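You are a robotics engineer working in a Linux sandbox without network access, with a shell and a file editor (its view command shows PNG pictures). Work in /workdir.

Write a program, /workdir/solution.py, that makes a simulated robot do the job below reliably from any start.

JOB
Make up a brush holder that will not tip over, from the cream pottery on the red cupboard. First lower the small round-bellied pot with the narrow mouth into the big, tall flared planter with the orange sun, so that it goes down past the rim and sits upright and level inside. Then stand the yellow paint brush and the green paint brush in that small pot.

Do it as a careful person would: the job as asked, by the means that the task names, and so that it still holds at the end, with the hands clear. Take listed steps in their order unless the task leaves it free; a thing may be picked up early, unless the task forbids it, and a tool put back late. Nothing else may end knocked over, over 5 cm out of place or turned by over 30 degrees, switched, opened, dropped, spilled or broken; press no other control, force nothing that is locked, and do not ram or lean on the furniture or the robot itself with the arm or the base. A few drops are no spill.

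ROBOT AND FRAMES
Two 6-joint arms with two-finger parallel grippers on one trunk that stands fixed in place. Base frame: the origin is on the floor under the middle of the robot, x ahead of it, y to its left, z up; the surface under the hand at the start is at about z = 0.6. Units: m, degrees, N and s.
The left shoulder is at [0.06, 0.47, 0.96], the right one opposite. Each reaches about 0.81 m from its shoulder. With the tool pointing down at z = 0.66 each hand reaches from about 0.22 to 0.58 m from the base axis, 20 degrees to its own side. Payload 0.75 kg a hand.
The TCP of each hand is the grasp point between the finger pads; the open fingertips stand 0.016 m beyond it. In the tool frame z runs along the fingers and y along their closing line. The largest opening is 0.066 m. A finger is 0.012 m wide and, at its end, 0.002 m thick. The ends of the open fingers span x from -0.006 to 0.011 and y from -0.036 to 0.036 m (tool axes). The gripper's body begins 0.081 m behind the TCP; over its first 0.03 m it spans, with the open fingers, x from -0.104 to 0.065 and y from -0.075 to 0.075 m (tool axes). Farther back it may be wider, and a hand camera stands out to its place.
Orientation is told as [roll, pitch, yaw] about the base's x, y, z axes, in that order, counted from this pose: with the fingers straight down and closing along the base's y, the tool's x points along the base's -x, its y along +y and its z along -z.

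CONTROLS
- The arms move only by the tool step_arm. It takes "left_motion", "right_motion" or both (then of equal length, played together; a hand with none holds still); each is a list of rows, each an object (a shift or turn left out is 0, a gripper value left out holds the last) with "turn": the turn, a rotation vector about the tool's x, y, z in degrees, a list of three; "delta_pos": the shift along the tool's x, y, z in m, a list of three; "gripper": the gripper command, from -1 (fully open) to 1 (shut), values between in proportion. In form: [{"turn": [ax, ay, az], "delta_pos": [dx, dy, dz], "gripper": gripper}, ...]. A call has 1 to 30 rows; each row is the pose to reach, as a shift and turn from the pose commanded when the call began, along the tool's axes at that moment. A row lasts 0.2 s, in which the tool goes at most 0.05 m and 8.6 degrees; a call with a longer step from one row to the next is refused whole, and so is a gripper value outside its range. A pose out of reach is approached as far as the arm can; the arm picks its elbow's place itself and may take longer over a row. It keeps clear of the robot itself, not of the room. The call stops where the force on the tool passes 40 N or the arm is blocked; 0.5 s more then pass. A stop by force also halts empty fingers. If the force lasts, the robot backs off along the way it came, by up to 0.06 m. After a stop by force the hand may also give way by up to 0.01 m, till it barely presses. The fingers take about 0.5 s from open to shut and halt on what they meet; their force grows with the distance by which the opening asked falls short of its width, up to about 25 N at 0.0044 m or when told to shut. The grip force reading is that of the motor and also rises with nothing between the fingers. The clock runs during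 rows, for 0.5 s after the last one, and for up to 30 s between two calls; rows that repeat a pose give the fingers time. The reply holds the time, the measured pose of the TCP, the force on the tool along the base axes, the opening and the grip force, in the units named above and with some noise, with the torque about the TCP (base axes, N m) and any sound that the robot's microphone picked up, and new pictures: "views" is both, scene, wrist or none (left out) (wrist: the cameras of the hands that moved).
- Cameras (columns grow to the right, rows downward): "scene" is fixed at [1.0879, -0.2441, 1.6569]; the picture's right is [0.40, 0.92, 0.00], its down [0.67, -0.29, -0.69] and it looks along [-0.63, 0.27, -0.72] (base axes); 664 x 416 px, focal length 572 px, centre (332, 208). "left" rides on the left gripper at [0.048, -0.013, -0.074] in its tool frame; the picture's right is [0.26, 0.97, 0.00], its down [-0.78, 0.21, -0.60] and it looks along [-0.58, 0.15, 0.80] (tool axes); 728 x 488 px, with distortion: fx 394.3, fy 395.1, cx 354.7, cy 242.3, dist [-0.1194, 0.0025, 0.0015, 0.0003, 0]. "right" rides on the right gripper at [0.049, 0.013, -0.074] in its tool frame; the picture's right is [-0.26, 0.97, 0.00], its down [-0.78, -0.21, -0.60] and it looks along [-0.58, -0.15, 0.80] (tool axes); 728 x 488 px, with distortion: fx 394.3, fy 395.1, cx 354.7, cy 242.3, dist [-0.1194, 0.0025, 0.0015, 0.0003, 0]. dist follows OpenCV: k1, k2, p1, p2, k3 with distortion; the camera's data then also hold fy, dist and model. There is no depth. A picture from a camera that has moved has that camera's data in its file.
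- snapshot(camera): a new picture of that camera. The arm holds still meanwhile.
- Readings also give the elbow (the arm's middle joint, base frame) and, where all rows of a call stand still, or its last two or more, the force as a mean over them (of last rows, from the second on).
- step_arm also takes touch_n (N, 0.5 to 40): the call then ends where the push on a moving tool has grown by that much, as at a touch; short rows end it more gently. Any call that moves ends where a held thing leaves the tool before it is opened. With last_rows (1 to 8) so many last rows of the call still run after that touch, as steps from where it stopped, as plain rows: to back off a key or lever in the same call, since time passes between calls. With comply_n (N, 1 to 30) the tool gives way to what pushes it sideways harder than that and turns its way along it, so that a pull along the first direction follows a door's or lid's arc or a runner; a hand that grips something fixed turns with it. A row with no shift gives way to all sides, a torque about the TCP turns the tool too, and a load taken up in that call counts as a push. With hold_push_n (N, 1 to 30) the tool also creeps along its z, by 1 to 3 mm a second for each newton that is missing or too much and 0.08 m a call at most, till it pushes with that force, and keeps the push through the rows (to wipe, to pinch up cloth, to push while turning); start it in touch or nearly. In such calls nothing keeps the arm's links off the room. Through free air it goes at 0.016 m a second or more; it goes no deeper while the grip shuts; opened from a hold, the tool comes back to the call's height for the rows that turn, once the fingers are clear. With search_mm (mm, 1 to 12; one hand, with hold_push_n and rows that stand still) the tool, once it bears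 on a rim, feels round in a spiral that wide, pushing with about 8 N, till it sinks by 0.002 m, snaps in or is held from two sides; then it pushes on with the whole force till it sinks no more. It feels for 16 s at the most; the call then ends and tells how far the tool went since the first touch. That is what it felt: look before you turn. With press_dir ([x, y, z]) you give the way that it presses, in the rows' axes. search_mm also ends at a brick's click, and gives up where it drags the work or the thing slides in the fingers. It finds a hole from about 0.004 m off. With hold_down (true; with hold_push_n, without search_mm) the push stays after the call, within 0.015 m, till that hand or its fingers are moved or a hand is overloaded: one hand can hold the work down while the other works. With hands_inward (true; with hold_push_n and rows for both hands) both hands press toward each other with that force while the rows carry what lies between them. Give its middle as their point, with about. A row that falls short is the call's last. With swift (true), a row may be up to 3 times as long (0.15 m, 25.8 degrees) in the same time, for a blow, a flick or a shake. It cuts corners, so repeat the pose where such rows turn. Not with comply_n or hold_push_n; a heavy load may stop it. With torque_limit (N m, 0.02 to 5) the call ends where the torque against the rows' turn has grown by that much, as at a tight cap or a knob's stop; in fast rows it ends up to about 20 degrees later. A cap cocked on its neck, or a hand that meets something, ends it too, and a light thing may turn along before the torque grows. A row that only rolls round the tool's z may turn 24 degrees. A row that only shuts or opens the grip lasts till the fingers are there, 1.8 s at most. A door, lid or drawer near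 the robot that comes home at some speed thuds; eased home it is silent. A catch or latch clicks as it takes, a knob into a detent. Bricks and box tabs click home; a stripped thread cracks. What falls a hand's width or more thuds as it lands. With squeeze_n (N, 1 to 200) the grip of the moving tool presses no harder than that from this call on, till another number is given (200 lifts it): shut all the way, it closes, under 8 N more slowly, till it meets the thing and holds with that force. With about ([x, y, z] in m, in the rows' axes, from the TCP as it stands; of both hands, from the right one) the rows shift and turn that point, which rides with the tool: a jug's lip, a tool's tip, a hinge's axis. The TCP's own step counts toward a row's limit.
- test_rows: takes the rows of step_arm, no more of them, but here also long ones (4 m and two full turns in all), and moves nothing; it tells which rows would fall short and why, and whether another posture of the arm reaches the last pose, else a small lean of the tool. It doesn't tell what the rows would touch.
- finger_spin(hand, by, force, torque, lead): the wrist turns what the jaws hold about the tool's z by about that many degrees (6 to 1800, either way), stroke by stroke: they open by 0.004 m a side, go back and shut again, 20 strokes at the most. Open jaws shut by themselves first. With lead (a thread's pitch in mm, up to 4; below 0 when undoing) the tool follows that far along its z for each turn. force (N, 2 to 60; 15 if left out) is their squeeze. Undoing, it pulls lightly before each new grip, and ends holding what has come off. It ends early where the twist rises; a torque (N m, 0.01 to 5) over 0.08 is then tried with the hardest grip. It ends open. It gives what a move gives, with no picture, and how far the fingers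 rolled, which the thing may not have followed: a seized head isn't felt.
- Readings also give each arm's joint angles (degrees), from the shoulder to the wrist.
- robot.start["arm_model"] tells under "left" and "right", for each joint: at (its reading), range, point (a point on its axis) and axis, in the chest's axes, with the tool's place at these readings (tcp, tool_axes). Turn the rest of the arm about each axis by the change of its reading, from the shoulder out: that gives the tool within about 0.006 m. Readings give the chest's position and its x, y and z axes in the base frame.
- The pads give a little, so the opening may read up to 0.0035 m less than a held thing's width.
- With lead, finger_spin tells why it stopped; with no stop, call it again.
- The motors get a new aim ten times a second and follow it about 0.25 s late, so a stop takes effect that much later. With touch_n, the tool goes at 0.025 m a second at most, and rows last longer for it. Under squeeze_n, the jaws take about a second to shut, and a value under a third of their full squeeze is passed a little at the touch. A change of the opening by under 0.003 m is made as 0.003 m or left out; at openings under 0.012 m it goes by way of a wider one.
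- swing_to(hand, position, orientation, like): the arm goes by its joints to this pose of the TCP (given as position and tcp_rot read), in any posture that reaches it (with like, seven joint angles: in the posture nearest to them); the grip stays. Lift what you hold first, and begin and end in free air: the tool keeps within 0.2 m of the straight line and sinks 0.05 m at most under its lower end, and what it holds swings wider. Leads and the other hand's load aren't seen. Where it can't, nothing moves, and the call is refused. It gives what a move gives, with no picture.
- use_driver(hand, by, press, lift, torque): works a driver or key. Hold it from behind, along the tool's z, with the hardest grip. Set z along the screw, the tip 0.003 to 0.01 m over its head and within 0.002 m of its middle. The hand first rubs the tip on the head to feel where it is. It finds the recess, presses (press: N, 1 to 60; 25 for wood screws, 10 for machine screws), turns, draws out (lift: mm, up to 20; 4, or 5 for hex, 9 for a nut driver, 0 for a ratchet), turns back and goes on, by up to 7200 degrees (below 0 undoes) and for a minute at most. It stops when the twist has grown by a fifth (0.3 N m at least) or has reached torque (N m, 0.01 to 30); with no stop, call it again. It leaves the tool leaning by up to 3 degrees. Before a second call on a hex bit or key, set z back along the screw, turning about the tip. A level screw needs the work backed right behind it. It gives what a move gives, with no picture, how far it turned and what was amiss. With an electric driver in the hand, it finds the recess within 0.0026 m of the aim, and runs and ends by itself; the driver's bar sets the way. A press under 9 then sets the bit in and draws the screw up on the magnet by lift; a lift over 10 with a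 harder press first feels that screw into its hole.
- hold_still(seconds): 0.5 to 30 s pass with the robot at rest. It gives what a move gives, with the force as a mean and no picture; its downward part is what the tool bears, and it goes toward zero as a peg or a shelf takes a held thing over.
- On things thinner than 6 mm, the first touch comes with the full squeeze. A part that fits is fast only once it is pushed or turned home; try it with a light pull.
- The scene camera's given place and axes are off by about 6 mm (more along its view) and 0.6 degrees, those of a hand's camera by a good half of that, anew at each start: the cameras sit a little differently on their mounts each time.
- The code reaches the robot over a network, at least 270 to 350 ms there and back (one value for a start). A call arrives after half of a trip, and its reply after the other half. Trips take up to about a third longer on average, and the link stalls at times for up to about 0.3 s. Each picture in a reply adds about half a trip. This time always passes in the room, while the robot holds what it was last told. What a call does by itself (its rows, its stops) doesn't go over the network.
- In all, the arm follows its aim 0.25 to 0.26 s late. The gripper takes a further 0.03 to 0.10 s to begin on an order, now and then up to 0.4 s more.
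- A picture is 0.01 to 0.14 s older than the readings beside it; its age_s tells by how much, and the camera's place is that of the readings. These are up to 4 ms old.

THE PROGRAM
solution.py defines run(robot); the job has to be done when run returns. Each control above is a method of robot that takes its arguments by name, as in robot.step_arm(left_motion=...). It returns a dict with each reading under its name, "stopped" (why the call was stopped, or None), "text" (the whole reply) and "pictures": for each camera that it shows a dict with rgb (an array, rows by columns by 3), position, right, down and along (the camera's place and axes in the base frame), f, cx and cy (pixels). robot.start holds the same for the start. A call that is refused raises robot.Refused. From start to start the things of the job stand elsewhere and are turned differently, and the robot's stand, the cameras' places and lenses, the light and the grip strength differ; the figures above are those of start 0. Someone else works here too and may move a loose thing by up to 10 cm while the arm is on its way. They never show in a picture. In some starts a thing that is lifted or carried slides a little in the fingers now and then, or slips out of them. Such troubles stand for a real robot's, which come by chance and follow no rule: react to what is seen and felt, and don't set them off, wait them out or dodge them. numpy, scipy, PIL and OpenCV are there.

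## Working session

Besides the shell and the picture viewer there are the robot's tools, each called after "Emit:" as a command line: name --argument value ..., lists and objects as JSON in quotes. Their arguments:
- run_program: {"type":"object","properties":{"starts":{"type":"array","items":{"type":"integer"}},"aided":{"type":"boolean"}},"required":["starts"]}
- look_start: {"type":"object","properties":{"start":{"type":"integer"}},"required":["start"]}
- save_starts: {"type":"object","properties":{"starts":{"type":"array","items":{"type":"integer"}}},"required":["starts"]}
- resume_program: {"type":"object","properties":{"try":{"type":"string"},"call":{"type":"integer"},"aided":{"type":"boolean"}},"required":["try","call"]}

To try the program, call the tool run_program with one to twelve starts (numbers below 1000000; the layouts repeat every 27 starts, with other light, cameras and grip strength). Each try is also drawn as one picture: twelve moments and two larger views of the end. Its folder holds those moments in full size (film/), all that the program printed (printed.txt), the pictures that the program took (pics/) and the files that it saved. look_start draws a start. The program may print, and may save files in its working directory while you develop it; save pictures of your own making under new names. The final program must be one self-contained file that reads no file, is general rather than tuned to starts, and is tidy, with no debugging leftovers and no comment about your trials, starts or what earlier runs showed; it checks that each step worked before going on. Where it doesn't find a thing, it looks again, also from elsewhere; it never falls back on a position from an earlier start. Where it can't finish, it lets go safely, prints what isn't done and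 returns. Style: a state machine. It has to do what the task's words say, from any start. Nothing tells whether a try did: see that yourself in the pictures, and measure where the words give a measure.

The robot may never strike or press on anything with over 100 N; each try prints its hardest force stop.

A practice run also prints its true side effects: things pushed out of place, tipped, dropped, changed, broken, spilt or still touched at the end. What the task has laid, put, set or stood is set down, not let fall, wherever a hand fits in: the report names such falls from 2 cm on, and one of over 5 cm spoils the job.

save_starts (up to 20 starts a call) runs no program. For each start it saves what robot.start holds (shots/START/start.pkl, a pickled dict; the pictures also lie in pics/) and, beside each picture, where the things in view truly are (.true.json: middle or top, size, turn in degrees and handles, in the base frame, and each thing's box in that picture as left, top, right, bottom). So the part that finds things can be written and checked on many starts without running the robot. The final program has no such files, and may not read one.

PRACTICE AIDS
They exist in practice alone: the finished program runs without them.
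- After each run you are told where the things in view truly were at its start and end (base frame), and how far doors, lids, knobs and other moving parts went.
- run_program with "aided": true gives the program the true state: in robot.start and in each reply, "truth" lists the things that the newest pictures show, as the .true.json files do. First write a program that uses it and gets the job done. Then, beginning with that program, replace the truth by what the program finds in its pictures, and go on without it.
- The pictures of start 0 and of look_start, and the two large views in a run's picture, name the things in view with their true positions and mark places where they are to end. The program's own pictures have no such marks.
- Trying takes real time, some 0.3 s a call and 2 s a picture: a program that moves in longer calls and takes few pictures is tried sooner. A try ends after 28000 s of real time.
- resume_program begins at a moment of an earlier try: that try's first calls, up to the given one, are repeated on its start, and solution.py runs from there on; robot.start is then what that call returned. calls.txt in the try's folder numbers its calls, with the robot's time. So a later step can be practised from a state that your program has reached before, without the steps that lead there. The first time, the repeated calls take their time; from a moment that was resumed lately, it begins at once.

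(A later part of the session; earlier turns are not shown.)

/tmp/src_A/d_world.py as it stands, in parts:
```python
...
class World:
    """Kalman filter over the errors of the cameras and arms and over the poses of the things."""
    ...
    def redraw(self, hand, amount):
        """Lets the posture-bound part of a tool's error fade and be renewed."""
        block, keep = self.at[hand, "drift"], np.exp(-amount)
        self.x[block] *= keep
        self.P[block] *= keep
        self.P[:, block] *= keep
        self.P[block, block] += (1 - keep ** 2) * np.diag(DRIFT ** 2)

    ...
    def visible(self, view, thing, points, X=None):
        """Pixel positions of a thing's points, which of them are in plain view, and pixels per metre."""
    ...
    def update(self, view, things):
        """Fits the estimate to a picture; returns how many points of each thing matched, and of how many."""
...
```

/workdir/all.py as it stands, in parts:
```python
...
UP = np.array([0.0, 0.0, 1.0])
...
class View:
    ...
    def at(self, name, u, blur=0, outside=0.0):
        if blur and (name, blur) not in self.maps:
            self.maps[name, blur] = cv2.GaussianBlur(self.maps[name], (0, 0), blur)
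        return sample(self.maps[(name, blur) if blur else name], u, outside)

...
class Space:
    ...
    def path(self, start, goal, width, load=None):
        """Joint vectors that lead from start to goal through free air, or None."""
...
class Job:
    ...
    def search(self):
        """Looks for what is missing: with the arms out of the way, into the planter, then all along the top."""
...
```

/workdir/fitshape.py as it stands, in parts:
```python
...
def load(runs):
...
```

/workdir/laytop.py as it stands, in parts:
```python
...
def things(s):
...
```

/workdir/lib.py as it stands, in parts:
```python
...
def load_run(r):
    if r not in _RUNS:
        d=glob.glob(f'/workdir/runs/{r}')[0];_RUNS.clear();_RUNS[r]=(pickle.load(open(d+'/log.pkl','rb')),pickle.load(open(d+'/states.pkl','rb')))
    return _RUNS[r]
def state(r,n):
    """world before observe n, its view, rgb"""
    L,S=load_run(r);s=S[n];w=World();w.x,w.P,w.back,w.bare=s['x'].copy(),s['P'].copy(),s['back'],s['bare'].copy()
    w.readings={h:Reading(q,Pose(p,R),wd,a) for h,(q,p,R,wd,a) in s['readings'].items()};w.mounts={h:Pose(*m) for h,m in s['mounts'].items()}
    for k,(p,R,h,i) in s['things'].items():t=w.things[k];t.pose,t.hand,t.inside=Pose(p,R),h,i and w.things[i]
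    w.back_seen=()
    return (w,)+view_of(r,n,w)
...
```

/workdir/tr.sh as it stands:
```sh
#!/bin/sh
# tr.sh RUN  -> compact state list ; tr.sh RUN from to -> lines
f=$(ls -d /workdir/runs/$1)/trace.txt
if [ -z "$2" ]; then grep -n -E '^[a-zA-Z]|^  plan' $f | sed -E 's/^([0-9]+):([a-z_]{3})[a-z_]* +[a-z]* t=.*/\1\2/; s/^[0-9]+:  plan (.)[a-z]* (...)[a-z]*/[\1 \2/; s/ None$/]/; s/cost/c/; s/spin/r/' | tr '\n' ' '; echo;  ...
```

```bash
cd /workdir && ./tr.sh 055_start352 1 24 190; python3 - <<'EOF'
import cv2,numpy as np
ims=[cv2.imread(f'runs/055_start352/v{n:03d}.jpg') for n in (0,3,21,22)]
ims=[cv2.resize(i,(728,488)) for i in ims]
cv2.imwrite('t.png',np.vstack([np.hstack(ims[:2]),np.hstack(ims[2:])]))
EOF
cat src/b_view.py | sed -n 1,60p
```

```text
survey t=0 w 66.0 66.0
 v0 s pot[395,148,600] pla[349,327,600] yel? gre[482,206,604]t90y131 pot77/83 pla44/55 gre18/18
 v1 l pot[393,149,600] pla[348,328,600] yel? gre[481,206,604]t90y130 pot102/110 pla55/80 gre5/18
 v2 r pot[395,150,600] pla[348,329,600] yel? gre[483,208,604]t90y131 pot120/121 pla16/34 gre12/18
 TRUE br[285,26,604]t0y-24 br[484,205,604]t0y131 pla[348,327,657]t0y-126 pot[395,147,641]t0y-165
 c3 l err [0.5 -0.8 -5.6] 0.4deg q [-32 -30 26 2 84 -5] F [9.8 -4.8 5.1] w66.0 
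 c4 r err [1.6 -0.3 -3.5] 0.4deg q [30 -30 25 -2 87 1] F [7.3 6.3 8.1] w66.0 
 v3 s pot[395,149,600] pla[348,328,600] yel? gre[482,207,604]t90y131 pot78/83 pla46/55 gre18/18
 TRUE br[285,26,604]t0y-24 br[484,205,604]t0y131 pla[348,327,657]t0y-126 pot[395,147,641]t0y-165
decide t=12 w 66.0 66.0
look_again pot t=12 w 66.0 66.0
 c6 l err [-1.1 1.9 -4.4] 0.5deg q [-28 35 21 -60 36 -50] F [-9.2 5.3 5.4] w66.0 
 v4 s pot[395,149,600] pla[348,327,600] yel[481,207,604]t90y131 gre[482,207,604]t90y131 pot68/83 pla44/55 yel10/18 gre10/18
 v5 l pot[395,149,600] pla[348,328,600] yel[482,207,604]t90y131 gre[482,207,604]t90y131 pot167/172 pla26/52 yel10/18 gre10/18
 TRUE br[285,26,604]t0y-24 br[484,205,604]t0y131 pla[348,327,657]t0y-126 pot[395,147,641]t0y-165
decide pot t=20 w 66.0 66.0
 plan left pot g0 spin20 cost2.9 None
approach pot t=20 w 66.0 66.0
 c8 l legs2 err [-1.1 3.6 -2. ] 0.7deg q [-50 42 7 30 37 -6] F [-7.6 10. 6.2] w34.0 
 v6 s pot[395,149,600] pla[347,327,600] yel[482,207,604]t90y131 gre[482,207,604]t90y131 pot60/83 pla27/54 yel17/18 gre17/18
 v7 l pot[396,148,600] pla[348,327,600] yel[483,206,604]t90y130 gre[483,206,604]t90y131 pot105/148 yel14/16 gre14/16
 TRUE br[285,26,604]t0y-24 br[484,205,604]t0y131 pla[348,327,657]t0y-126 pot[395,147,641]t0y-165
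grasp pot t=28 w 34.0 66.0
 c10 l err [-0.1 -1.1 -1.2] 0.2deg q [-48 51 1 33 34 -7] F [-7.8 8.2 7.8] w34.0 


# ---------------------------------------------------------------- pictures

def sample(image, u, outside=0.0):
    """Bilinear lookup of an image at pixel positions of any shape."""
    h, w = image.shape
    x, y = np.nan_to_num(u[..., 0], nan=-9), np.nan_to_num(u[..., 1], nan=-9)
    inside = (x >= 0) & (y >= 0) & (x < w - 1) & (y < h - 1)
    x, y = np.where(inside, x, 0), np.where(inside, y, 0)
    i, j = y.astype(int), x.astype(int)
    a, b, flat, k = y - i, x - j, image.ravel(), i * w + j
    value = (1 - a) * ((1 - b) * flat[k] + b * flat[k + 1]) + a * ((1 - b) * flat[k + w] + b * flat[k + w + 1])
    return np.where(inside, value, outside)


def ramp(value, low, high):
    return np.clip((value - low) / (high - low), 0, 1)


class View:
    """One picture with its camera data, the arms' readings and its colour maps."""

    def __init__(self, camera, picture, readings):
        self.camera, self.readings = camera, dict(readings)
        u, _, v = np.linalg.svd(np.stack([picture["right"], picture["down"], picture["along"]], 1))
        self.given = Pose(picture["position"], u @ v)
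        self.fitted = self.given       # the camera's pose as estimated with this picture
        self.matched = {}              # for each thing, how many of its points matched and how many were in view
        self.f = np.array([picture["f"], picture.get("fy", picture["f"])])
        self.centre = np.array([picture["cx"], picture["cy"]]) - 0.5
        self.dist = picture.get("dist", np.zeros(5))
        self.size = np.array(picture["rgb"].shape[1::-1])
        R, G, B = cv2.split(cv2.GaussianBlur(picture["rgb"].astype("f4"), (0, 0), 0.7))
        peak = np.maximum(np.maximum(R, G), B)
        paint, greenness = np.clip((G - B) / (peak + 12), 0, 1), ramp(G / (R + 1), 1.0, 1.2)
        vivid = paint / 2 + np.log1p(np.maximum(G - B, 0) / 8) / 6
        red = (R > 28) & (R > 1.8 * G) & (R > 1.6 * B) & (G - B < 0.12 * R)
        self.maps = {
            "light": G,
            "shade": np.sqrt(peak),
            "dark": peak < 32,
            "red": red,
            "bare": red,
            "glow": (R - G) / np.percentile(np.r_[(R - G)[red], 100], 70),
            "ground": red | (G > 70) & (paint < 0.08),
            "cream": (G > 35) & (G > 0.28 * R) & (G - B > 0.03 * G) & (G < 1.15 * R),
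            "blue": (B > 30) & (B > 1.6 * R) & (B > G),
            "paint": paint,
            "vivid": vivid,
            "yellow": vivid * (1 - greenness),
            "green": vivid * greenness,
        }
        self.maps = {name: image.astype("f4") for name, image in self.maps.items()}

    def matches(self):
        return sum(fits for fits, _ in self.matched.values())

    def at(self, name, u, blur=0, outside=0.0):
        if blur and (name, blur) not in self.maps:
```

View /workdir/t.png

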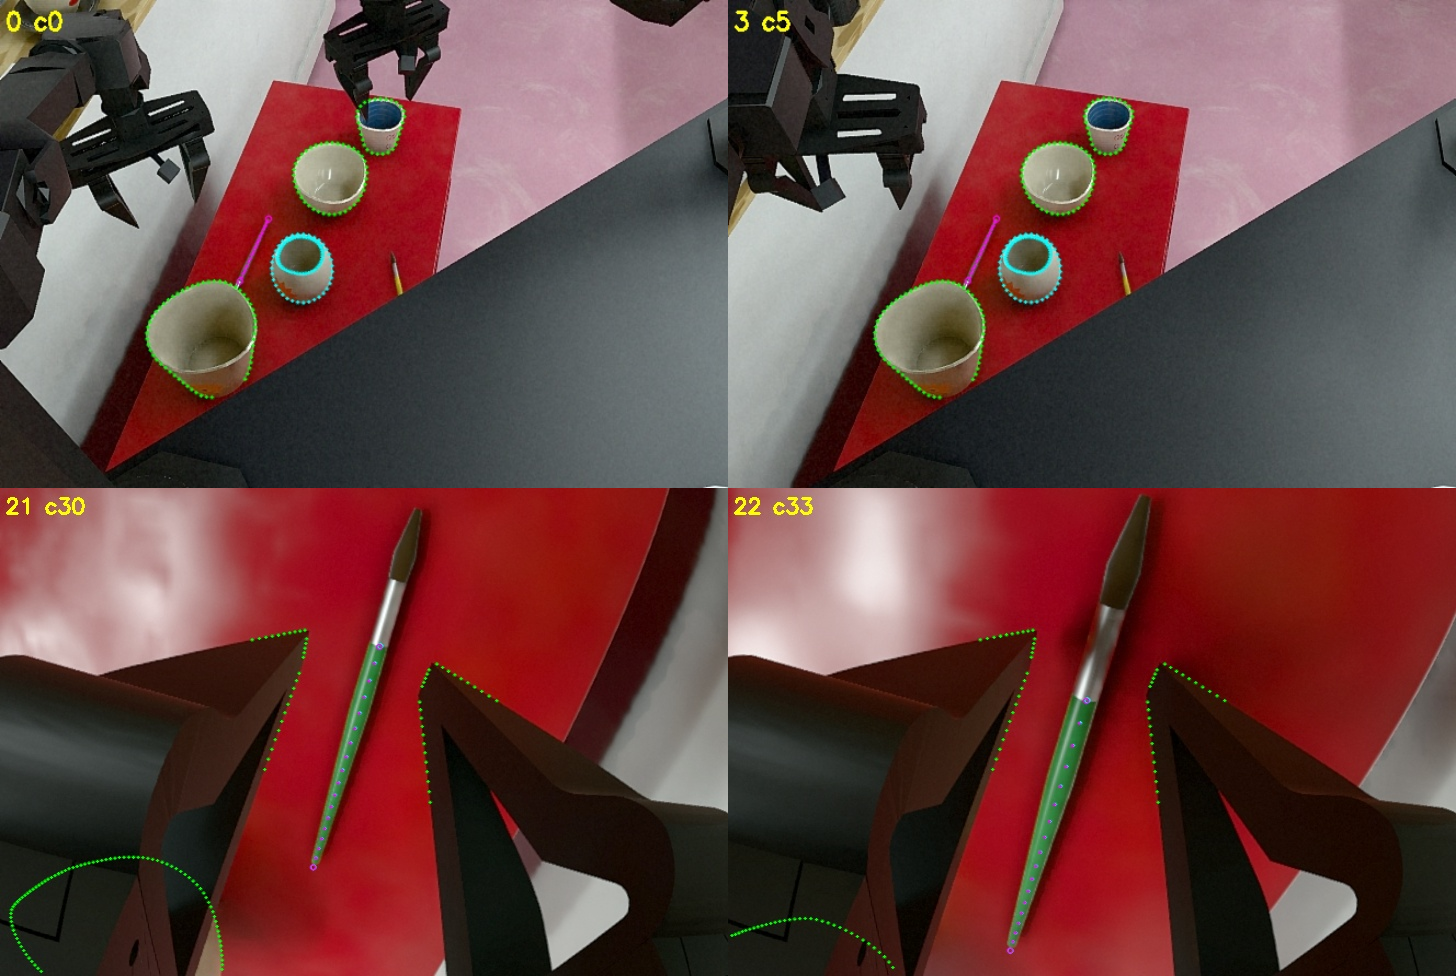

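```bash
cd /workdir && sed -n 155,235p src/c_things.py; sed -n 20,60p lib.py; python3 - <<'EOF'
import cv2,numpy as np
im=cv2.imread('runs/055_start352/v004.jpg')
cv2.imwrite('t.png',cv2.resize(im,None,fx=2,fy=2,interpolation=cv2.INTER_CUBIC))
EOF
sed -n 1,30p t_held.py
```

```text
def ring_normals(u):
    """Outward directions along closed curves in the picture."""
    normal = unit(np.roll(u, -1, -2) - np.roll(u, 1, -2))[..., ::-1] * [1, -1]
    return normal * np.sign(((u - u.mean(-2, keepdims=True)) * normal).sum((-2, -1), keepdims=True))


class Brush(Thing):
    """A paint brush; its z axis runs from the handle's end to the bristles."""

    LENGTH, HANDLE, FERRULE, RADIUS = 0.18, 0.129, 0.155, 0.004
    STATIONS = np.linspace(0.008, 0.122, 16)
    height = LENGTH

    def __str__(self):
        return f"the {self.name} brush"

    def thickness(self, s):
        return np.interp(s, [0, 0.10, self.HANDLE], [0.0023, 0.0042, 0.0038])

    def spheres(self):
        return np.linspace(0.003, self.LENGTH - 0.003, 16)[:, None] * UP, np.full(16, self.RADIUS)

    def gap(self, local):
        along = local[..., 2] - np.clip(local[..., 2], 0, self.LENGTH)
        return np.sqrt(local[..., 0] ** 2 + local[..., 1] ** 2 + along ** 2) - self.RADIUS

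    def features(self, view, seen, waves):
        tint = "paint" if self.on_top else self.name

        def across(at, scale):
            half = self.thickness(self.STATIONS)[:, None] * scale
            core = np.mean([at(tint, k * half) for k in np.linspace(-1, 1, 7)], 0)
            return 3 * (core - np.maximum(at(tint, -1.3 * half - 2), at(tint, 1.3 * half + 2)))

        def ends(at, scale):
            beyond = np.maximum(at("dark", 2 + 0.002 * scale), at("dark", 2 + 0.005 * scale))
            fall = at(tint, -1.5) - at(tint, 1.5)
            return 3 * fall * ramp(at(tint, -1.5) - 1.5 * at(tint, 3 + 0.004 * scale), 0, 0.1) * (1 - beyond)

        def rough_handle(at, scale):
            aside = 2 + 0.006 * scale
            ridge = 2 * at(self.name, 0) - at(self.name, -aside) - at(self.name, aside)
            return ridge / np.minimum(0.003 * scale, 1)

        def rough_ends(at, _):
            return 6 * (at(self.name, -1.5) - at(self.name, 1.5))

        def tangents(points):
            return unit(view.pixels(seen.apply(points + 0.001 * UP)) - view.pixels(seen.apply(points)))

        line, tips = self.STATIONS[:, None] * UP, np.array([0, self.HANDLE])[:, None] * UP
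        return [Feature(line, None, tangents(line)[:, ::-1] * [1, -1], across, rough_handle),
                Feature(tips, None, tangents(tips) * [[-1], [1]], ends, rough_ends)]

    def probes(self, view, seen, waves):
        return np.r_[self.STATIONS, np.linspace(0.138, 0.162, 5)][:, None] * UP

    def colour(self, view, u):
        return ramp(view.at("paint", u), 0.2, 0.35)


class Fingers(Thing):
    """A hand's own fingers, whose edges tell how its camera sits on the mount."""

    CORNERS = np.array([[13.7, 15.6, -14], [7.6, 0.4, 18], [-2.1, 0, 16.8], [-12.9, 2.9, -14]]) / 1000
    SIDES = (np.linspace(0.35, 0.95, 10), np.linspace(0.25, 0.75, 5), np.linspace(0.08, 0.95, 12))

    def __init__(self, hand):
        super().__init__(hand + " fingers")
        self.hand, self.pose = hand, Pose(np.zeros(3), np.eye(3))

    def corners(self, view, side):
        return (self.CORNERS + [0, view.readings[self.hand].width / 2, 0]) * [1, side, 1]

    def blot_out(self, view, seen):
        """Marks the fingers in their own camera's picture, where they hide things and may mirror the red top."""
        clear = np.ones(view.size[::-1], "u1")
        for side in (-1, 1):
            u = view.pixels(seen.apply(self.corners(view, side)))
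            u[[0, 3]] += 8 * (u[[0, 3]] - u[[1, 2]])
                n=heading(np.radians(t['yaw']+70));out['back']=(n,n@np.array(t['centre'])+.283);out['keys']=np.array(t['centre'])
    br.sort(key=lambda b:b[0]@out['back'][0] if 'back' in out else b[0][0]+b[0][1])
    for n,b in zip(('yellow','green'),br): out[n]=b
    return out
def overlay(world,view,rgb):
    im=(255*(rgb[:,:,::-1]/255.)**.75).astype('u1').copy()
    things=[t for t in world.things.values() if t.known]
    if view.camera!='scene': things.append(world.fingers[view.camera])
    for thing,f,u,ok,scale,J in world.gather(view,things,world.x):
        for p,o in zip(u,ok):
            if o: cv2.circle(im,(int(round(p[0]*8)),int(round(p[1]*8))),8 if len(u)>2 else 20,(255,255,0) if thing.name in('pot','yellow') else (255,0,255) if thing.name=='green' else (0,255,0),-1 if len(u)>2 else 1,cv2.LINE_AA,3)
    return im
def errors(world,T):
    o={}
    for n,t in world.things.items():
        if n not in T: continue
        if not t.known: o[n]=None;continue
        P=world.where(t)
        if isinstance(t,Vessel): o[n]=np.round(1e3*(P.p-T[n])[:2]).astype(int).tolist()
        else: o[n]=np.round(np.r_[1e3*(P.p+.09*P.axis-T[n][0])[:2],(np.degrees(np.arctan2(P.axis[1],P.axis[0])-T[n][1])+180)%360-180]).astype(int).tolist()
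    return o
_RUNS={}
def load_run(r):
    if r not in _RUNS:
        d=glob.glob(f'/workdir/runs/{r}')[0];_RUNS.clear();_RUNS[r]=(pickle.load(open(d+'/log.pkl','rb')),pickle.load(open(d+'/states.pkl','rb')))
    return _RUNS[r]
def state(r,n):
    """world before observe n, its view, rgb"""
    L,S=load_run(r);s=S[n];w=World();w.x,w.P,w.back,w.bare=s['x'].copy(),s['P'].copy(),s['back'],s['bare'].copy()
    w.readings={h:Reading(q,Pose(p,R),wd,a) for h,(q,p,R,wd,a) in s['readings'].items()};w.mounts={h:Pose(*m) for h,m in s['mounts'].items()}
    for k,(p,R,h,i) in s['things'].items():t=w.things[k];t.pose,t.hand,t.inside=Pose(p,R),h,i and w.things[i]
    w.back_seen=()
    return (w,)+view_of(r,n,w)
def view_of(r,n,w):
    L,S=load_run(r);s=S[n];p=dict(L[s['call']][2]['pictures'][s['camera']]);p['rgb']=cv2.imdecode(p['rgb'],1)
    return View(s['camera'],p,{h:Reading(q,Pose(pp,R),wd,a) for h,(q,pp,R,wd,a) in s['readings'].items()}),p['rgb']
def show(w,t):
    if not t.known:return t.name[:3]+'?'
    P=w.where(t);c=P.p if is_pottery(t) else P.p+.09*P.axis
    return t.name[:3]+('*' if t.hand else '@' if t.inside else '')+str(np.round(1e3*c).astype(int).tolist()).replace(' ','')+'t%.0f'%np.degrees(tilt(P))+('' if is_pottery(t) else 'y%.0f'%np.degrees(np.arctan2(P.axis[1],P.axis[0])))
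def crop(w,v,im,thing,size=.11,px=300):
"""replays the held-brush episodes of aided runs with the present estimator; prints axis/foot errors against the truth"""
from lib import *
import os
def true_brush(o,est):
    tr=o.get('truth') or [];tr=tr.get('things',[]) if isinstance(tr,dict) else tr
    b=[t for t in tr if t['name']=='paint brush' and 'foot_top_z' in t]
    if not b:return None
    c=est.p+.09*est.axis;t=min(b,key=lambda t:length(np.array(t['centre'])-c))
    if length(np.array(t['centre'])-c)>.04:return None
    h=t['foot_top_z'][1]-t['foot_top_z'][0];L=np.linspace(0,np.pi/2,181);lean=L[np.abs(.18*np.cos(L)+(.008-.0045*np.cos(L)**.3)*np.sin(L)-h)[10:].argmin()+10]
    ax=np.sin(lean)*heading(np.radians(t['yaw']))+np.cos(lean)*UP*np.sign(est.axis[2])
    return np.array(t['centre']),ax
def episodes(r):
    L,S=load_run(r);eps=[];last=None
    for n,s in enumerate(S):
        h=next((k for k,v in s['things'].items() if v[2] and k in('yellow','green')),None)
        key=h and (h,s['things'][h][0].tobytes())
        if h and key!=last:eps.append((h,[]))
        if h:eps[-1][1].append(n)
        last=key
    return eps
PERT=float(os.environ.get('PERT',0));SLIDE=float(os.environ.get('SLIDE',0));BLIND=os.environ.get('BLIND')
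def replay(r,name,ns,out=None):
    L,S=load_run(r);w,_,_=state(r,ns[0]);t=w.things[name];rows=[]
    for n in ns:
        s=S[n]
        for h,(q,p,R,wd,a) in s['readings'].items():w.note_reading(h,Reading(q,Pose(p,R),wd,a))
        if n!=ns[0] and s['call']!=S[n-1]['call']:w.allow_slide(t)
        if len(ns)>2 and n==ns[2]:
            L0=w.local(t);c=np.array([.003,0,.013]);R=axis_rot(1,PERT*DEG);w.x[w.at[name]]=0;t.pose=Pose(c+R@(L0.p-c+SLIDE*1e-3*L0.axis),R@L0.R)
```

View /workdir/t.png

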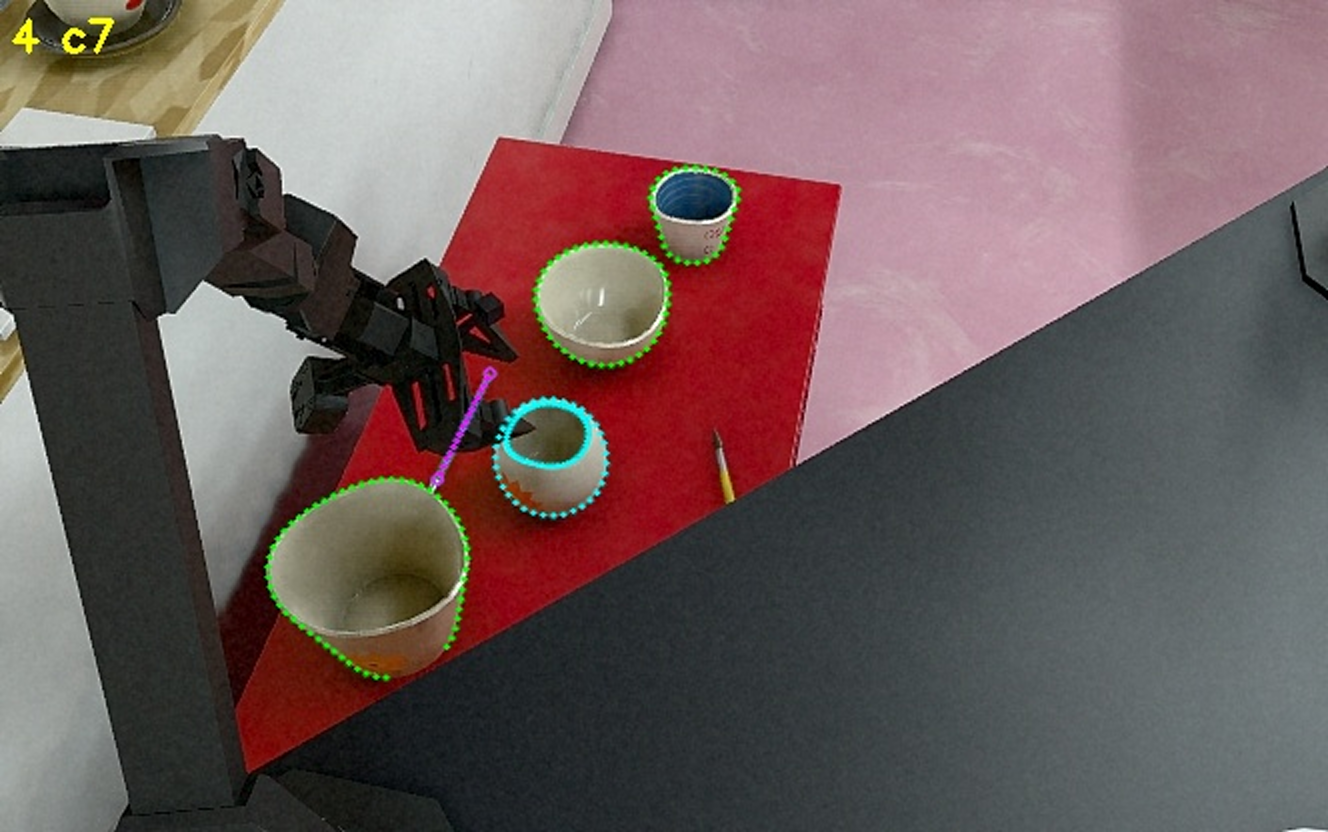

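```bash
cd /workdir && python3 - <<'EOF'
import glob,re
n=0;tot=0
for f in sorted(glob.glob('runs/*/trace.txt')):
    tot+=1;c=0
    for l in open(f):
        a=re.search(r'yel\*?\[(-?\d+),(-?\d+),(-?\d+)\]',l);b=re.search(r'gre\*?\[(-?\d+),(-?\d+),(-?\d+)\]',l)
        if a and b and sum((int(x)-int(y))**2 for x,y in zip(a.groups(),b.groups()))<12**2 and int(a.group(3))<620:c+=1
    if c:print(f,c)
print(tot)
EOF
grep -n "def visible" -A14 src/d_world.py; grep -n "def evidence" -A16 src/d_world.py
cat > t_hue.py <<'EOF'
from lib import *
import os
out=[]
for d in sorted(sum((glob.glob('runs/'+p) for p in sys.argv[2:]),[])):
    r=d[5:]
    if not os.path.exists(d+'/states.pkl'):continue
    try:
        L,S=load_run(r)
        if len(S[0]['x'])!=len(World().x):continue
    except Exception:continue
    for n in range(len(S)-1):
        if not any(k in S[n]['things'] and not S[n]['things'][k][2] and not S[n]['things'][k][3] for k in('yellow','green')):continue
        w,v,rgb=state(r,n)
        if v.camera!='scene':
            w.redraw(v.camera,.1)
        try:w.update(v,[t for t in w.things.values() if t.known])
        except Exception:continue
        for k in('yellow','green'):
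            b=w.things[k]
            if not(b.known and b.on_top):continue
            u,ok,_=w.visible(v,b,b.STATIONS[:,None]*UP)
            out.append((r,n,v.camera,k,ok,v.at('green',u),v.at('yellow',u),v.at('paint',u)))
pickle.dump(out,open(sys.argv[1],'wb'))
EOF
export OMP_NUM_THREADS=1 OPENBLAS_NUM_THREADS=1; (timeout 500 python3 t_hue.py /tmp/hue0.pkl '055*' '044*' '031*' &  timeout 500 python3 t_hue.py /tmp/hue1.pkl '049*' '032*' '045*' ; wait); ls -la /tmp/hue*
```

```text
runs/055_start352/trace.txt 24
201
202:    def visible(self, view, thing, points, X=None):
203-        """Pixel positions of a thing's points, which of them are in plain view, and pixels per metre."""
204-        camera, points = self.camera(view, X), self.where(thing, view, X).apply(points)
205-        ahead = camera.inv().apply(points)
206-        u = view.pixels(ahead)
207-        ok = view.shows(u) & (ahead[:, 2] > 0.03)
208-        if not isinstance(thing, Fingers):
209-            ok &= ~self.hidden(points, camera.p, view, but=thing)
210-        return u, ok, view.f[0] / np.maximum(ahead[:, 2:], 0.03)
211-
212-    def evidence(self, view, thing):
213-        """How many of a thing's probe points show its colour, show the bare top, and could be seen."""
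214-        seen = self.camera(view).inv() @ self.where(thing, view)
215-        if seen.p[2] < 0.02 and isinstance(thing, Vessel):
216-            return 0, 0, 0
212:    def evidence(self, view, thing):
213-        """How many of a thing's probe points show its colour, show the bare top, and could be seen."""
214-        seen = self.camera(view).inv() @ self.where(thing, view)
215-        if seen.p[2] < 0.02 and isinstance(thing, Vessel):
216-            return 0, 0, 0
217-        probes = thing.probes(view, seen, self.waves(thing))
218-        u, ok, _ = self.visible(view, thing, probes)
219-        colour = thing.colour(view, u)
220-        counts = colour, ramp(view.at("bare", u, 1.2), 0.8, 0.95), 1 - view.at("dark", u) * (1 - colour)
221-        return tuple(float(c[ok].sum()) / len(probes) for c in counts)
222-
223-    # the filter's update
224-
225-    def project(self, view, thing, feature, X):
226-        points = feature.points
227-        if feature.bend is not None:
228-            points = points + np.einsum("nik,...k->...ni", feature.bend, self.waves(thing, X))
-rw-r--r-- 1 agent agent  876215 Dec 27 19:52 /tmp/hue0.pkl
-rw-r--r-- 1 agent agent 1292590 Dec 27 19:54 /tmp/hue1.pkl
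```

```bash
cd /workdir && cat > t_hue2.py <<'EOF'
import pickle,numpy as np
O=pickle.load(open('/tmp/hue0.pkl','rb'))+pickle.load(open('/tmp/hue1.pkl','rb'))
print(len(O))
for cam in('scene','wrist'):
  for k in('yellow','green'):
    R=[(r,n,np.mean(ok*(g>.3)),np.mean(ok*(y>.4)),np.mean(ok*(y>.55))) for r,n,c,kk,ok,g,y,p in O if kk==k and (c=='scene')==(cam=='scene')]
    other=np.array([x[2] if k=='yellow' else x[3] for x in R]);own=np.array([x[3] if k=='yellow' else x[2] for x in R])
    d=other-own
    print(cam,k,len(R),'other-own >0:',(d>0).sum(),'>.25',(d>.25).sum(),'>.5',(d>.5).sum())
    print('   ',' '.join('%s:%d(%.2f/%.2f)'%(R[i][0][:3]+R[i][0][9:],R[i][1],other[i],own[i]) for i in np.argsort(-d)[:22] if d[i]>0))
EOF
python3 t_hue2.py
```

```text
4037
scene yellow 666 other-own >0: 9 >.25 9 >.5 9
    055352:9(0.94/0.00) 055352:34(0.88/0.12) 055352:6(0.81/0.06) 055352:36(0.88/0.12) 055352:20(0.81/0.06) 055352:16(0.75/0.12) 055352:11(0.75/0.12) 055352:13(0.75/0.12) 055352:18(0.75/0.19)
scene green 1161 other-own >0: 76 >.25 40 >.5 0
    055474:4(0.62/0.25) 055474:43(0.56/0.19) 044446:25(0.44/0.06) 045474:17(0.62/0.25) 045474:11(0.62/0.25) 045474:13(0.62/0.25) 045474:15(0.62/0.25) 045474:4(0.62/0.25) 045474:57(0.62/0.25) 049474:4(0.62/0.25) 045474:59(0.62/0.25) 055474:27(0.56/0.25) 055474:6(0.56/0.25) 055474:45(0.56/0.25) 045474:55(0.56/0.25) 055474:11(0.56/0.25) 045474:30(0.56/0.25) 045474:39(0.56/0.25) 045474:6(0.56/0.25) 045474:3(0.56/0.25) 045474:9(0.56/0.25) 045474:19(0.56/0.25)
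wrist yellow 923 other-own >0: 11 >.25 10 >.5 10
    055352:17(1.00/0.00) 055352:35(1.00/0.00) 055352:22(1.00/0.00) 055352:21(1.00/0.00) 055352:38(1.00/0.00) 055352:37(1.00/0.00) 055352:7(0.88/0.00) 055352:10(0.81/0.00) 055352:8(0.62/0.00) 055352:5(0.56/0.00) 055352:19(0.25/0.00)
wrist green 1287 other-own >0: 0 >.25 0 >.5 0
    
```

```bash
cd /workdir && python3 - <<'EOF'
import pickle,numpy as np
O=pickle.load(open('/tmp/hue0.pkl','rb'))+pickle.load(open('/tmp/hue1.pkl','rb'))
for cam in('scene','wrist'):
  for k in('yellow','green'):
    R=sorted([(np.mean(ok*(((g-y) if k=='yellow' else (y-g))>.3)),r[:3]+r[9:],n) for r,n,c,kk,ok,g,y,p in O if kk==k and (c=='scene')==(cam=='scene')])[::-1]
    print(cam,k,' '.join('%.2f %s:%d'%x for x in R[:14]))
EOF
python3 - <<'EOF'
import glob,re
import numpy as np
F=[];last=[]
for f in sorted(glob.glob('/workdir/runs/0[3-5]*/trace.txt')):
    st=None
    for l in open(f):
        if l[0]!=' ':st=l.split()[0]
        m=re.search(r'v(\d+) [lr] pot@\[[-\d,]+\](t\d+)?.* pot(\d+)/(\d+)',l)
        if m and st=='inspect':
            nb=l.count('yel@')+l.count('gre@');F.append((int(m[3])/max(int(m[4]),1),nb,f[14:26],m[1],m[2]))
        m=re.search(r'pot@\[[-\d,]+\]t(\d+)',l)
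        if m:tl=int(m[1])
        elif 'pot@' in l:tl=0
    last.append((tl,f[14:26]))
for nb in(0,1,2):
    x=np.array([f[0] for f in F if f[1]==nb]);print(nb,len(x),(x<.55).sum(),np.percentile(x,[1,5,50]).round(2),[(round(f[0],2),)+f[2:] for f in F if f[1]==nb and f[0]<.55][:12])
print(sorted(last)[::-1][:10])
EOF
python3 - <<'EOF'
import cv2,numpy as np
ims=[cv2.imread(f'/workdir/runs/055_start352/v{n:03d}.jpg') for n in (75,77,78,79)]
ims=[cv2.resize(i,(728,488)) for i in ims]
cv2.imwrite('/workdir/t.png',np.vstack([np.hstack(ims[:2]),np.hstack(ims[2:])]))
EOF
```

```text
scene yellow 0.88 055352:36 0.88 055352:34 0.88 055352:9 0.75 055352:20 0.75 055352:18 0.75 055352:16 0.75 055352:13 0.75 055352:11 0.75 055352:6 0.00 055702:22 0.00 055702:20 0.00 055702:18 0.00 055702:16 0.00 055702:13
scene green 0.62 055474:45 0.62 055474:43 0.62 055474:27 0.62 055474:25 0.62 055474:13 0.62 055474:11 0.62 055474:4 0.62 049474:27 0.62 049474:25 0.62 049474:13 0.62 049474:11 0.62 049474:4 0.62 045474:59 0.62 045474:57
wrist yellow 1.00 055352:38 1.00 055352:37 1.00 055352:35 1.00 055352:22 1.00 055352:21 1.00 055352:17 0.88 055352:7 0.81 055352:10 0.62 055352:8 0.56 055352:5 0.25 055352:19 0.00 055702:24 0.00 055702:23 0.00 055702:21
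wrist green 0.25 032359:57 0.12 032359:56 0.06 055621:36 0.06 055474:46 0.06 049617:28 0.06 049616:46 0.06 049615:17 0.06 049474:50 0.06 045474:12 0.06 044442:12 0.06 032358:90 0.06 032358:60 0.06 032356:36 0.06 032350:17
0 204 2 [0.6  0.86 1.  ] [(0.46, '045_start525', '17', 't10'), (0.54, '054_start756', '19', 't4')]
1 247 5 [0.47 0.73 0.94] [(0.5, '032_start352', '36', 't2'), (0.5, '032_start352', '37', 't3'), (0.33, '032_start357', '53', 't4'), (0.42, '055_start474', '32', 't11'), (0.44, '055_start525', '60', 't6')]
2 200 20 [0.35 0.48 0.83] [(0.54, '030_start325', '60', 't4'), (0.44, '030_start327', '73', 't2'), (0.46, '030_start327', '74', 't5'), (0.54, '032_start348', '49', 't4'), (0.42, '032_start356', '49', 't4'), (0.54, '032_start359', '149', 't2'), (0.48, '044_start442', '75', 't10'), (0.46, '044_start443', '61', 't5'), (0.54, '044_start443', '62', 't5'), (0.42, '044_start446', '71', 't3'), (0.46, '044_start446', '72', 't1'), (0.52, '044_start449', '68', 't2')]
[(11, '055_start352'), (10, '055_start614'), (10, '049_start474'), (9, '030_start335'), (8, '045_start471'), (8, '041_start440'), (7, '055_start525'), (7, '044_start449'), (7, '044_start442'), (6, '045_start453')]
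```

View /workdir/t.png

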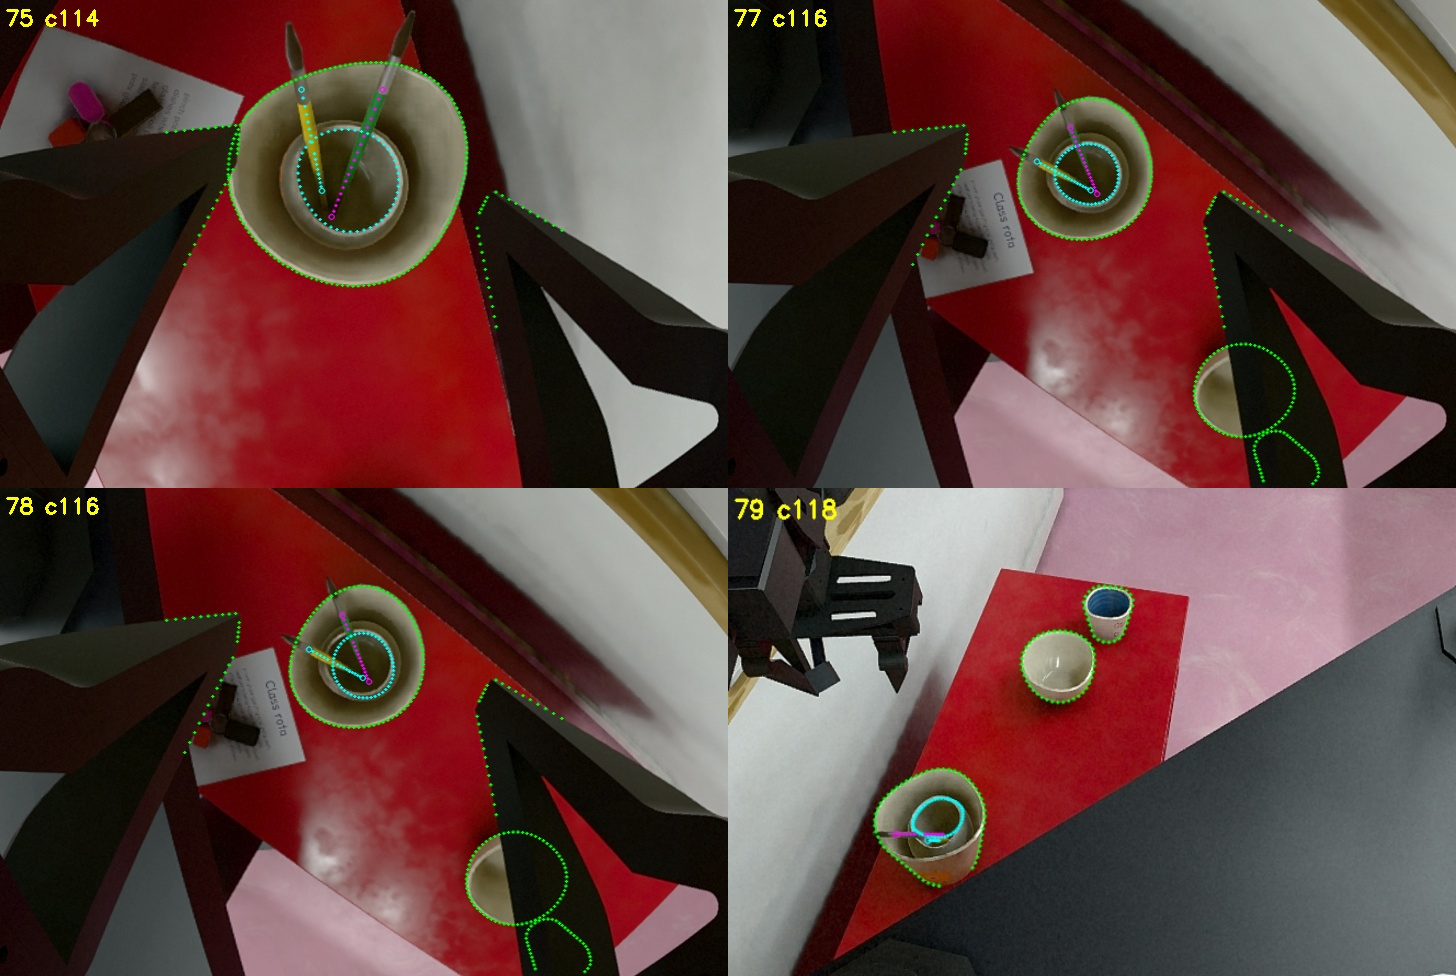

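```bash
cd /workdir && sed -n 60,200p src/d_world.py; sed -n 250,292p src/e_find.py
```

```text
    def motor_joints(self, hand, q):
        """What the motors have to read for the arm to stand at the true joint vectors q."""
        pose = tool_at(hand, q) @ Pose(-self.x[self.at[hand, "offset"]], np.eye(3))
        drift = self.error((hand, "drift"))
        exact = inverse(hand, Pose(pose.p - drift.p, drift.R.T @ pose.R))
        return np.where(np.abs(exact - q).max(-1, keepdims=True) < 0.3, exact, q) - self.x[self.at[hand, "joints"]]

    def camera(self, view, X=None):
        if view.camera == "scene":
            return view.given @ self.error("scene", X)
        reading = view.readings[view.camera]
        mount = self.mounts.setdefault(view.camera, reading.pose.inv() @ view.given)
        return self.tool(view.camera, reading, X) @ mount @ self.error((view.camera, "mount"), X)

    def local(self, thing, X=None):
        """A thing's pose in the frame of what carries it."""
        if thing.name not in self.at:
            return thing.pose
        e = self.error(thing.name, X)
        return Pose(thing.pose.p + e.p, e.R @ thing.pose.R)

    def where(self, thing, view=None, X=None):
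        if thing.hand is None:
            return self.local(thing, X)
        return self.tool(thing.hand, view and view.readings[thing.hand], X) @ self.local(thing, X)

    def middle(self, thing):
        pose = self.where(thing)
        return pose.p + pose.axis * thing.height / 2

    def waves(self, thing, X=None):
        return (self.x if X is None else X)[..., self.at.get((thing.name, "waves"), slice(0))]

    def is_bare(self, points):
        """Whether some picture has shown the bare top under these points."""
        i, j = (np.round((points[..., k] - CELLS[0, 0, k]) / 0.01).astype(int) for k in (0, 1))
        return self.bare[np.clip(i, 0, len(self.bare) - 1), np.clip(j, 0, self.bare.shape[1] - 1)]

    def inset(self, points):
        """How far points are inside the top's front and back edges."""
        depth = self.back[1] - points @ self.back[0]
        return np.minimum(depth, TOP_DEPTH - depth)

    def beyond_lost(self, points):
        """How far points are from all that the planter and its contents may take up while it is lost."""
        planter = self.things["planter"]
        if planter.known or self.lost_at is None:
            return 1
        offset = points - self.lost_at
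        return corner_gap(length(offset[..., :2]) - planter.radius - 0.08, offset[..., 2] - Brush.LENGTH)

    def vessels(self):
        return [t for t in self.things.values() if t.known and isinstance(t, Vessel)]

    def contents(self, vessel):
        return [t for t in self.things.values() if t.inside and vessel in (t.inside, t.inside.inside)]

    # changes of the world

    def reset(self, key, covariance):
        block = self.at[key]
        self.x[block], self.P[block], self.P[:, block] = 0, 0, 0
        self.P[block, block] = covariance

    def put(self, thing, pose, shift, turn, hand=None, inside=None, pivot=None):
        """Sets a thing's pose with fresh spreads of position and of rotation about a pivot."""
        thing.pose, thing.hand, thing.inside = pose, hand, inside
        self.reset(thing.name, 0)
        self.loosen(thing, shift, turn, pivot)

    def loosen(self, thing, shift, turn=(0, 0, 0), pivot=None):
        """Widens the spread of a pose; `shift` and `turn` are spreads by axis or rows of directions."""
        shift, turn = (np.diag(a) if np.ndim(a) == 1 else np.array(a) for a in (shift, turn))
        arm = np.zeros(3) if pivot is None else self.local(thing).p - pivot
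        modes = np.block([[shift, 0 * shift], [np.cross(turn, arm), turn]])
        self.P[self.at[thing.name], self.at[thing.name]] += modes.T @ modes

    def put_on_top(self, thing, pose, spread):
        self.forget(thing)
        middle = pose.p + pose.axis * thing.height / 2
        if isinstance(thing, Brush):
            pose = lying(middle, bearing(pose.axis))
            self.put(thing, pose, [spread, spread, 0.0003], [0, 0, 10 * spread], pivot=np.r_[middle[:2], pose.p[2]])
        elif is_tipped(pose):
            turns = [25 * spread * UP, 3 * DEG * pose.R[:, 1], 0 * UP]
            self.put(thing, pose, [spread, spread, 0.001], turns, pivot=middle)
        else:
            self.put(thing, Pose(np.r_[pose.p[:2], TOP], np.eye(3)), [spread, spread, 0], [0, 0, 0])

    def put_inside(self, thing, pose, vessel):
        """Sets the pose of the pot in the planter, or of a brush that stands in or leans on a vessel."""
        if isinstance(thing, Vessel):
            self.put(thing, pose, [0.003] * 3, np.array([4, 4, 2]) * DEG, None, vessel, pose.p + 0.04 * pose.axis)
        else:
            self.put(thing, pose, [0.004, 0.004, 0.001], np.full(3, 3 * DEG), None, vessel, pose.p + 0.08 * pose.axis)

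    def allow_slide(self, thing):
        """Widens the spread of a held thing's pose by what it can slide and swivel between the pads."""
        if isinstance(thing, Vessel):
            self.loosen(thing, [0.0025, 0.0005, 0.0025], np.array([4, 5, 2]) * DEG, np.zeros(3))
        else:
            shifts = [0.005 * self.local(thing).axis, [0, 0.0003, 0], [0, 0, 0.001]]
            self.loosen(thing, shifts, np.array([0.5, 3, 0.5]) * DEG, np.zeros(3))

    def forget(self, thing):
        thing.pose = thing.hand = thing.inside = None
        self.reset((thing.name, "waves"), np.eye(len(self.waves(thing))) / 2)

    def note_reading(self, hand, reading):
        moved = length(reading.q - self.readings[hand].q) if hand in self.readings else 0
        self.readings[hand] = reading
        self.redraw(hand, moved / 0.8)

    def redraw(self, hand, amount):
        """Lets the posture-bound part of a tool's error fade and be renewed."""
        block, keep = self.at[hand, "drift"], np.exp(-amount)
        self.x[block] *= keep
        self.P[block] *= keep
        self.P[:, block] *= keep
        self.P[block, block] += (1 - keep ** 2) * np.diag(DRIFT ** 2)

    # what a picture can show

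    def hidden(self, points, eye, view=None, but=None, margin=0.003):
        """Whether the beam, the shelf or a vessel lies between the eye and points in the base frame."""
        def level(z):
            t = (z - points[:, 2]) / (eye[2] - points[:, 2] + 1e-9)
            return points + t[:, None] * (eye - points), (t > 0) & (t < 1)

        covered = np.zeros(len(points), bool)
        for z in BEAM_Z:
            p, between = level(z)
            covered |= between & (p[:, 0] < BEAM_FRONT + margin) & (np.abs(p[:, 1]) < BEAM_SIDE)
        if self.back:
            p, between = level(SHELF_Z[1])
            covered |= between & (p @ self.back[0] > self.back[1] - 0.01)
        for vessel in self.vessels():
            if vessel is not but:
                into = self.where(vessel, view).inv()
                covered |= vessel.hides(into.apply(points), into.apply(eye[None])[0], margin)
        return covered
        best = np.repeat(np.argsort(-sum(brush_scores(world, view, brush, poses, True) for view in views))[:20], 50)
        shift, slide, turn = spread * random.standard_normal((3, len(best), 3))
        middle, axis = middle[best] + 0.003 * shift + 0.012 * slide[:, :1] * axis[best], unit(axis[best] + 0.06 * turn)
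    return poses


def stands_in_pot(world, pose):
    pot = world.things["pot"]
    local = world.where(pot).inv() @ pose
    crossing = local.p + local.axis * (pot.height - local.p[2]) / max(local.axis[2], 0.1)
    return local.axis[2] > 0.6 and local.p[2] < 0.03 and max(length(local.p[:2]), length(crossing[:2])) < pot.radii[-1]


def locate_brush(world, views, brush, vessel):
    """Finds a brush in the pot or astray at a vessel; returns how many of the pictures show it."""
    def fit(poses):
        poses = poses[np.argsort(-sum(brush_scores(world, view, brush, poses, True) for view in views))[:200]]
        scores = np.array([brush_scores(world, view, brush, poses) for view in views])
        best = scores.sum(0).argmax()
        return poses[best], np.sort(scores[:, best])[::-1]

    pot, pose, scores = world.things["pot"], None, np.zeros(2)
    if pot.inside is vessel:
        pose, scores = fit(standing_poses(world))
    if sum(view.camera != "scene" for view in views) > 1:
        stray, better = fit(stray_poses(world, views, brush, vessel))
        if better[1] > 0.4 and better.sum() > 1.25 * scores.sum():
            pose, scores = stray, better
    if scores[0] < 0.55 and scores.sum() < 0.9:
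        return 0
    if max(pose.p[2], (pose.p + Brush.LENGTH * pose.axis)[2]) < TOP + 0.016:
        world.put_on_top(brush, pose, 0.004)
    else:
        world.put_inside(brush, pose, pot if pot.inside is vessel and stands_in_pot(world, pose) else vessel)
    for view in views:
        world.update(view, [brush])
    return max((scores > 0.3).sum(), 1)


def held_scores(world, view, brush, poses):
    """How well a picture shows the handle of a held brush, its two ends and, from close by, the bristles' point."""
    window = np.array([-7, -4, -2.5, -1, 1, 2.5, 4, 7]) / 1000
    s = np.r_[np.linspace(0.002, 0.127, 28), window, brush.HANDLE + window, brush.LENGTH + window,
```

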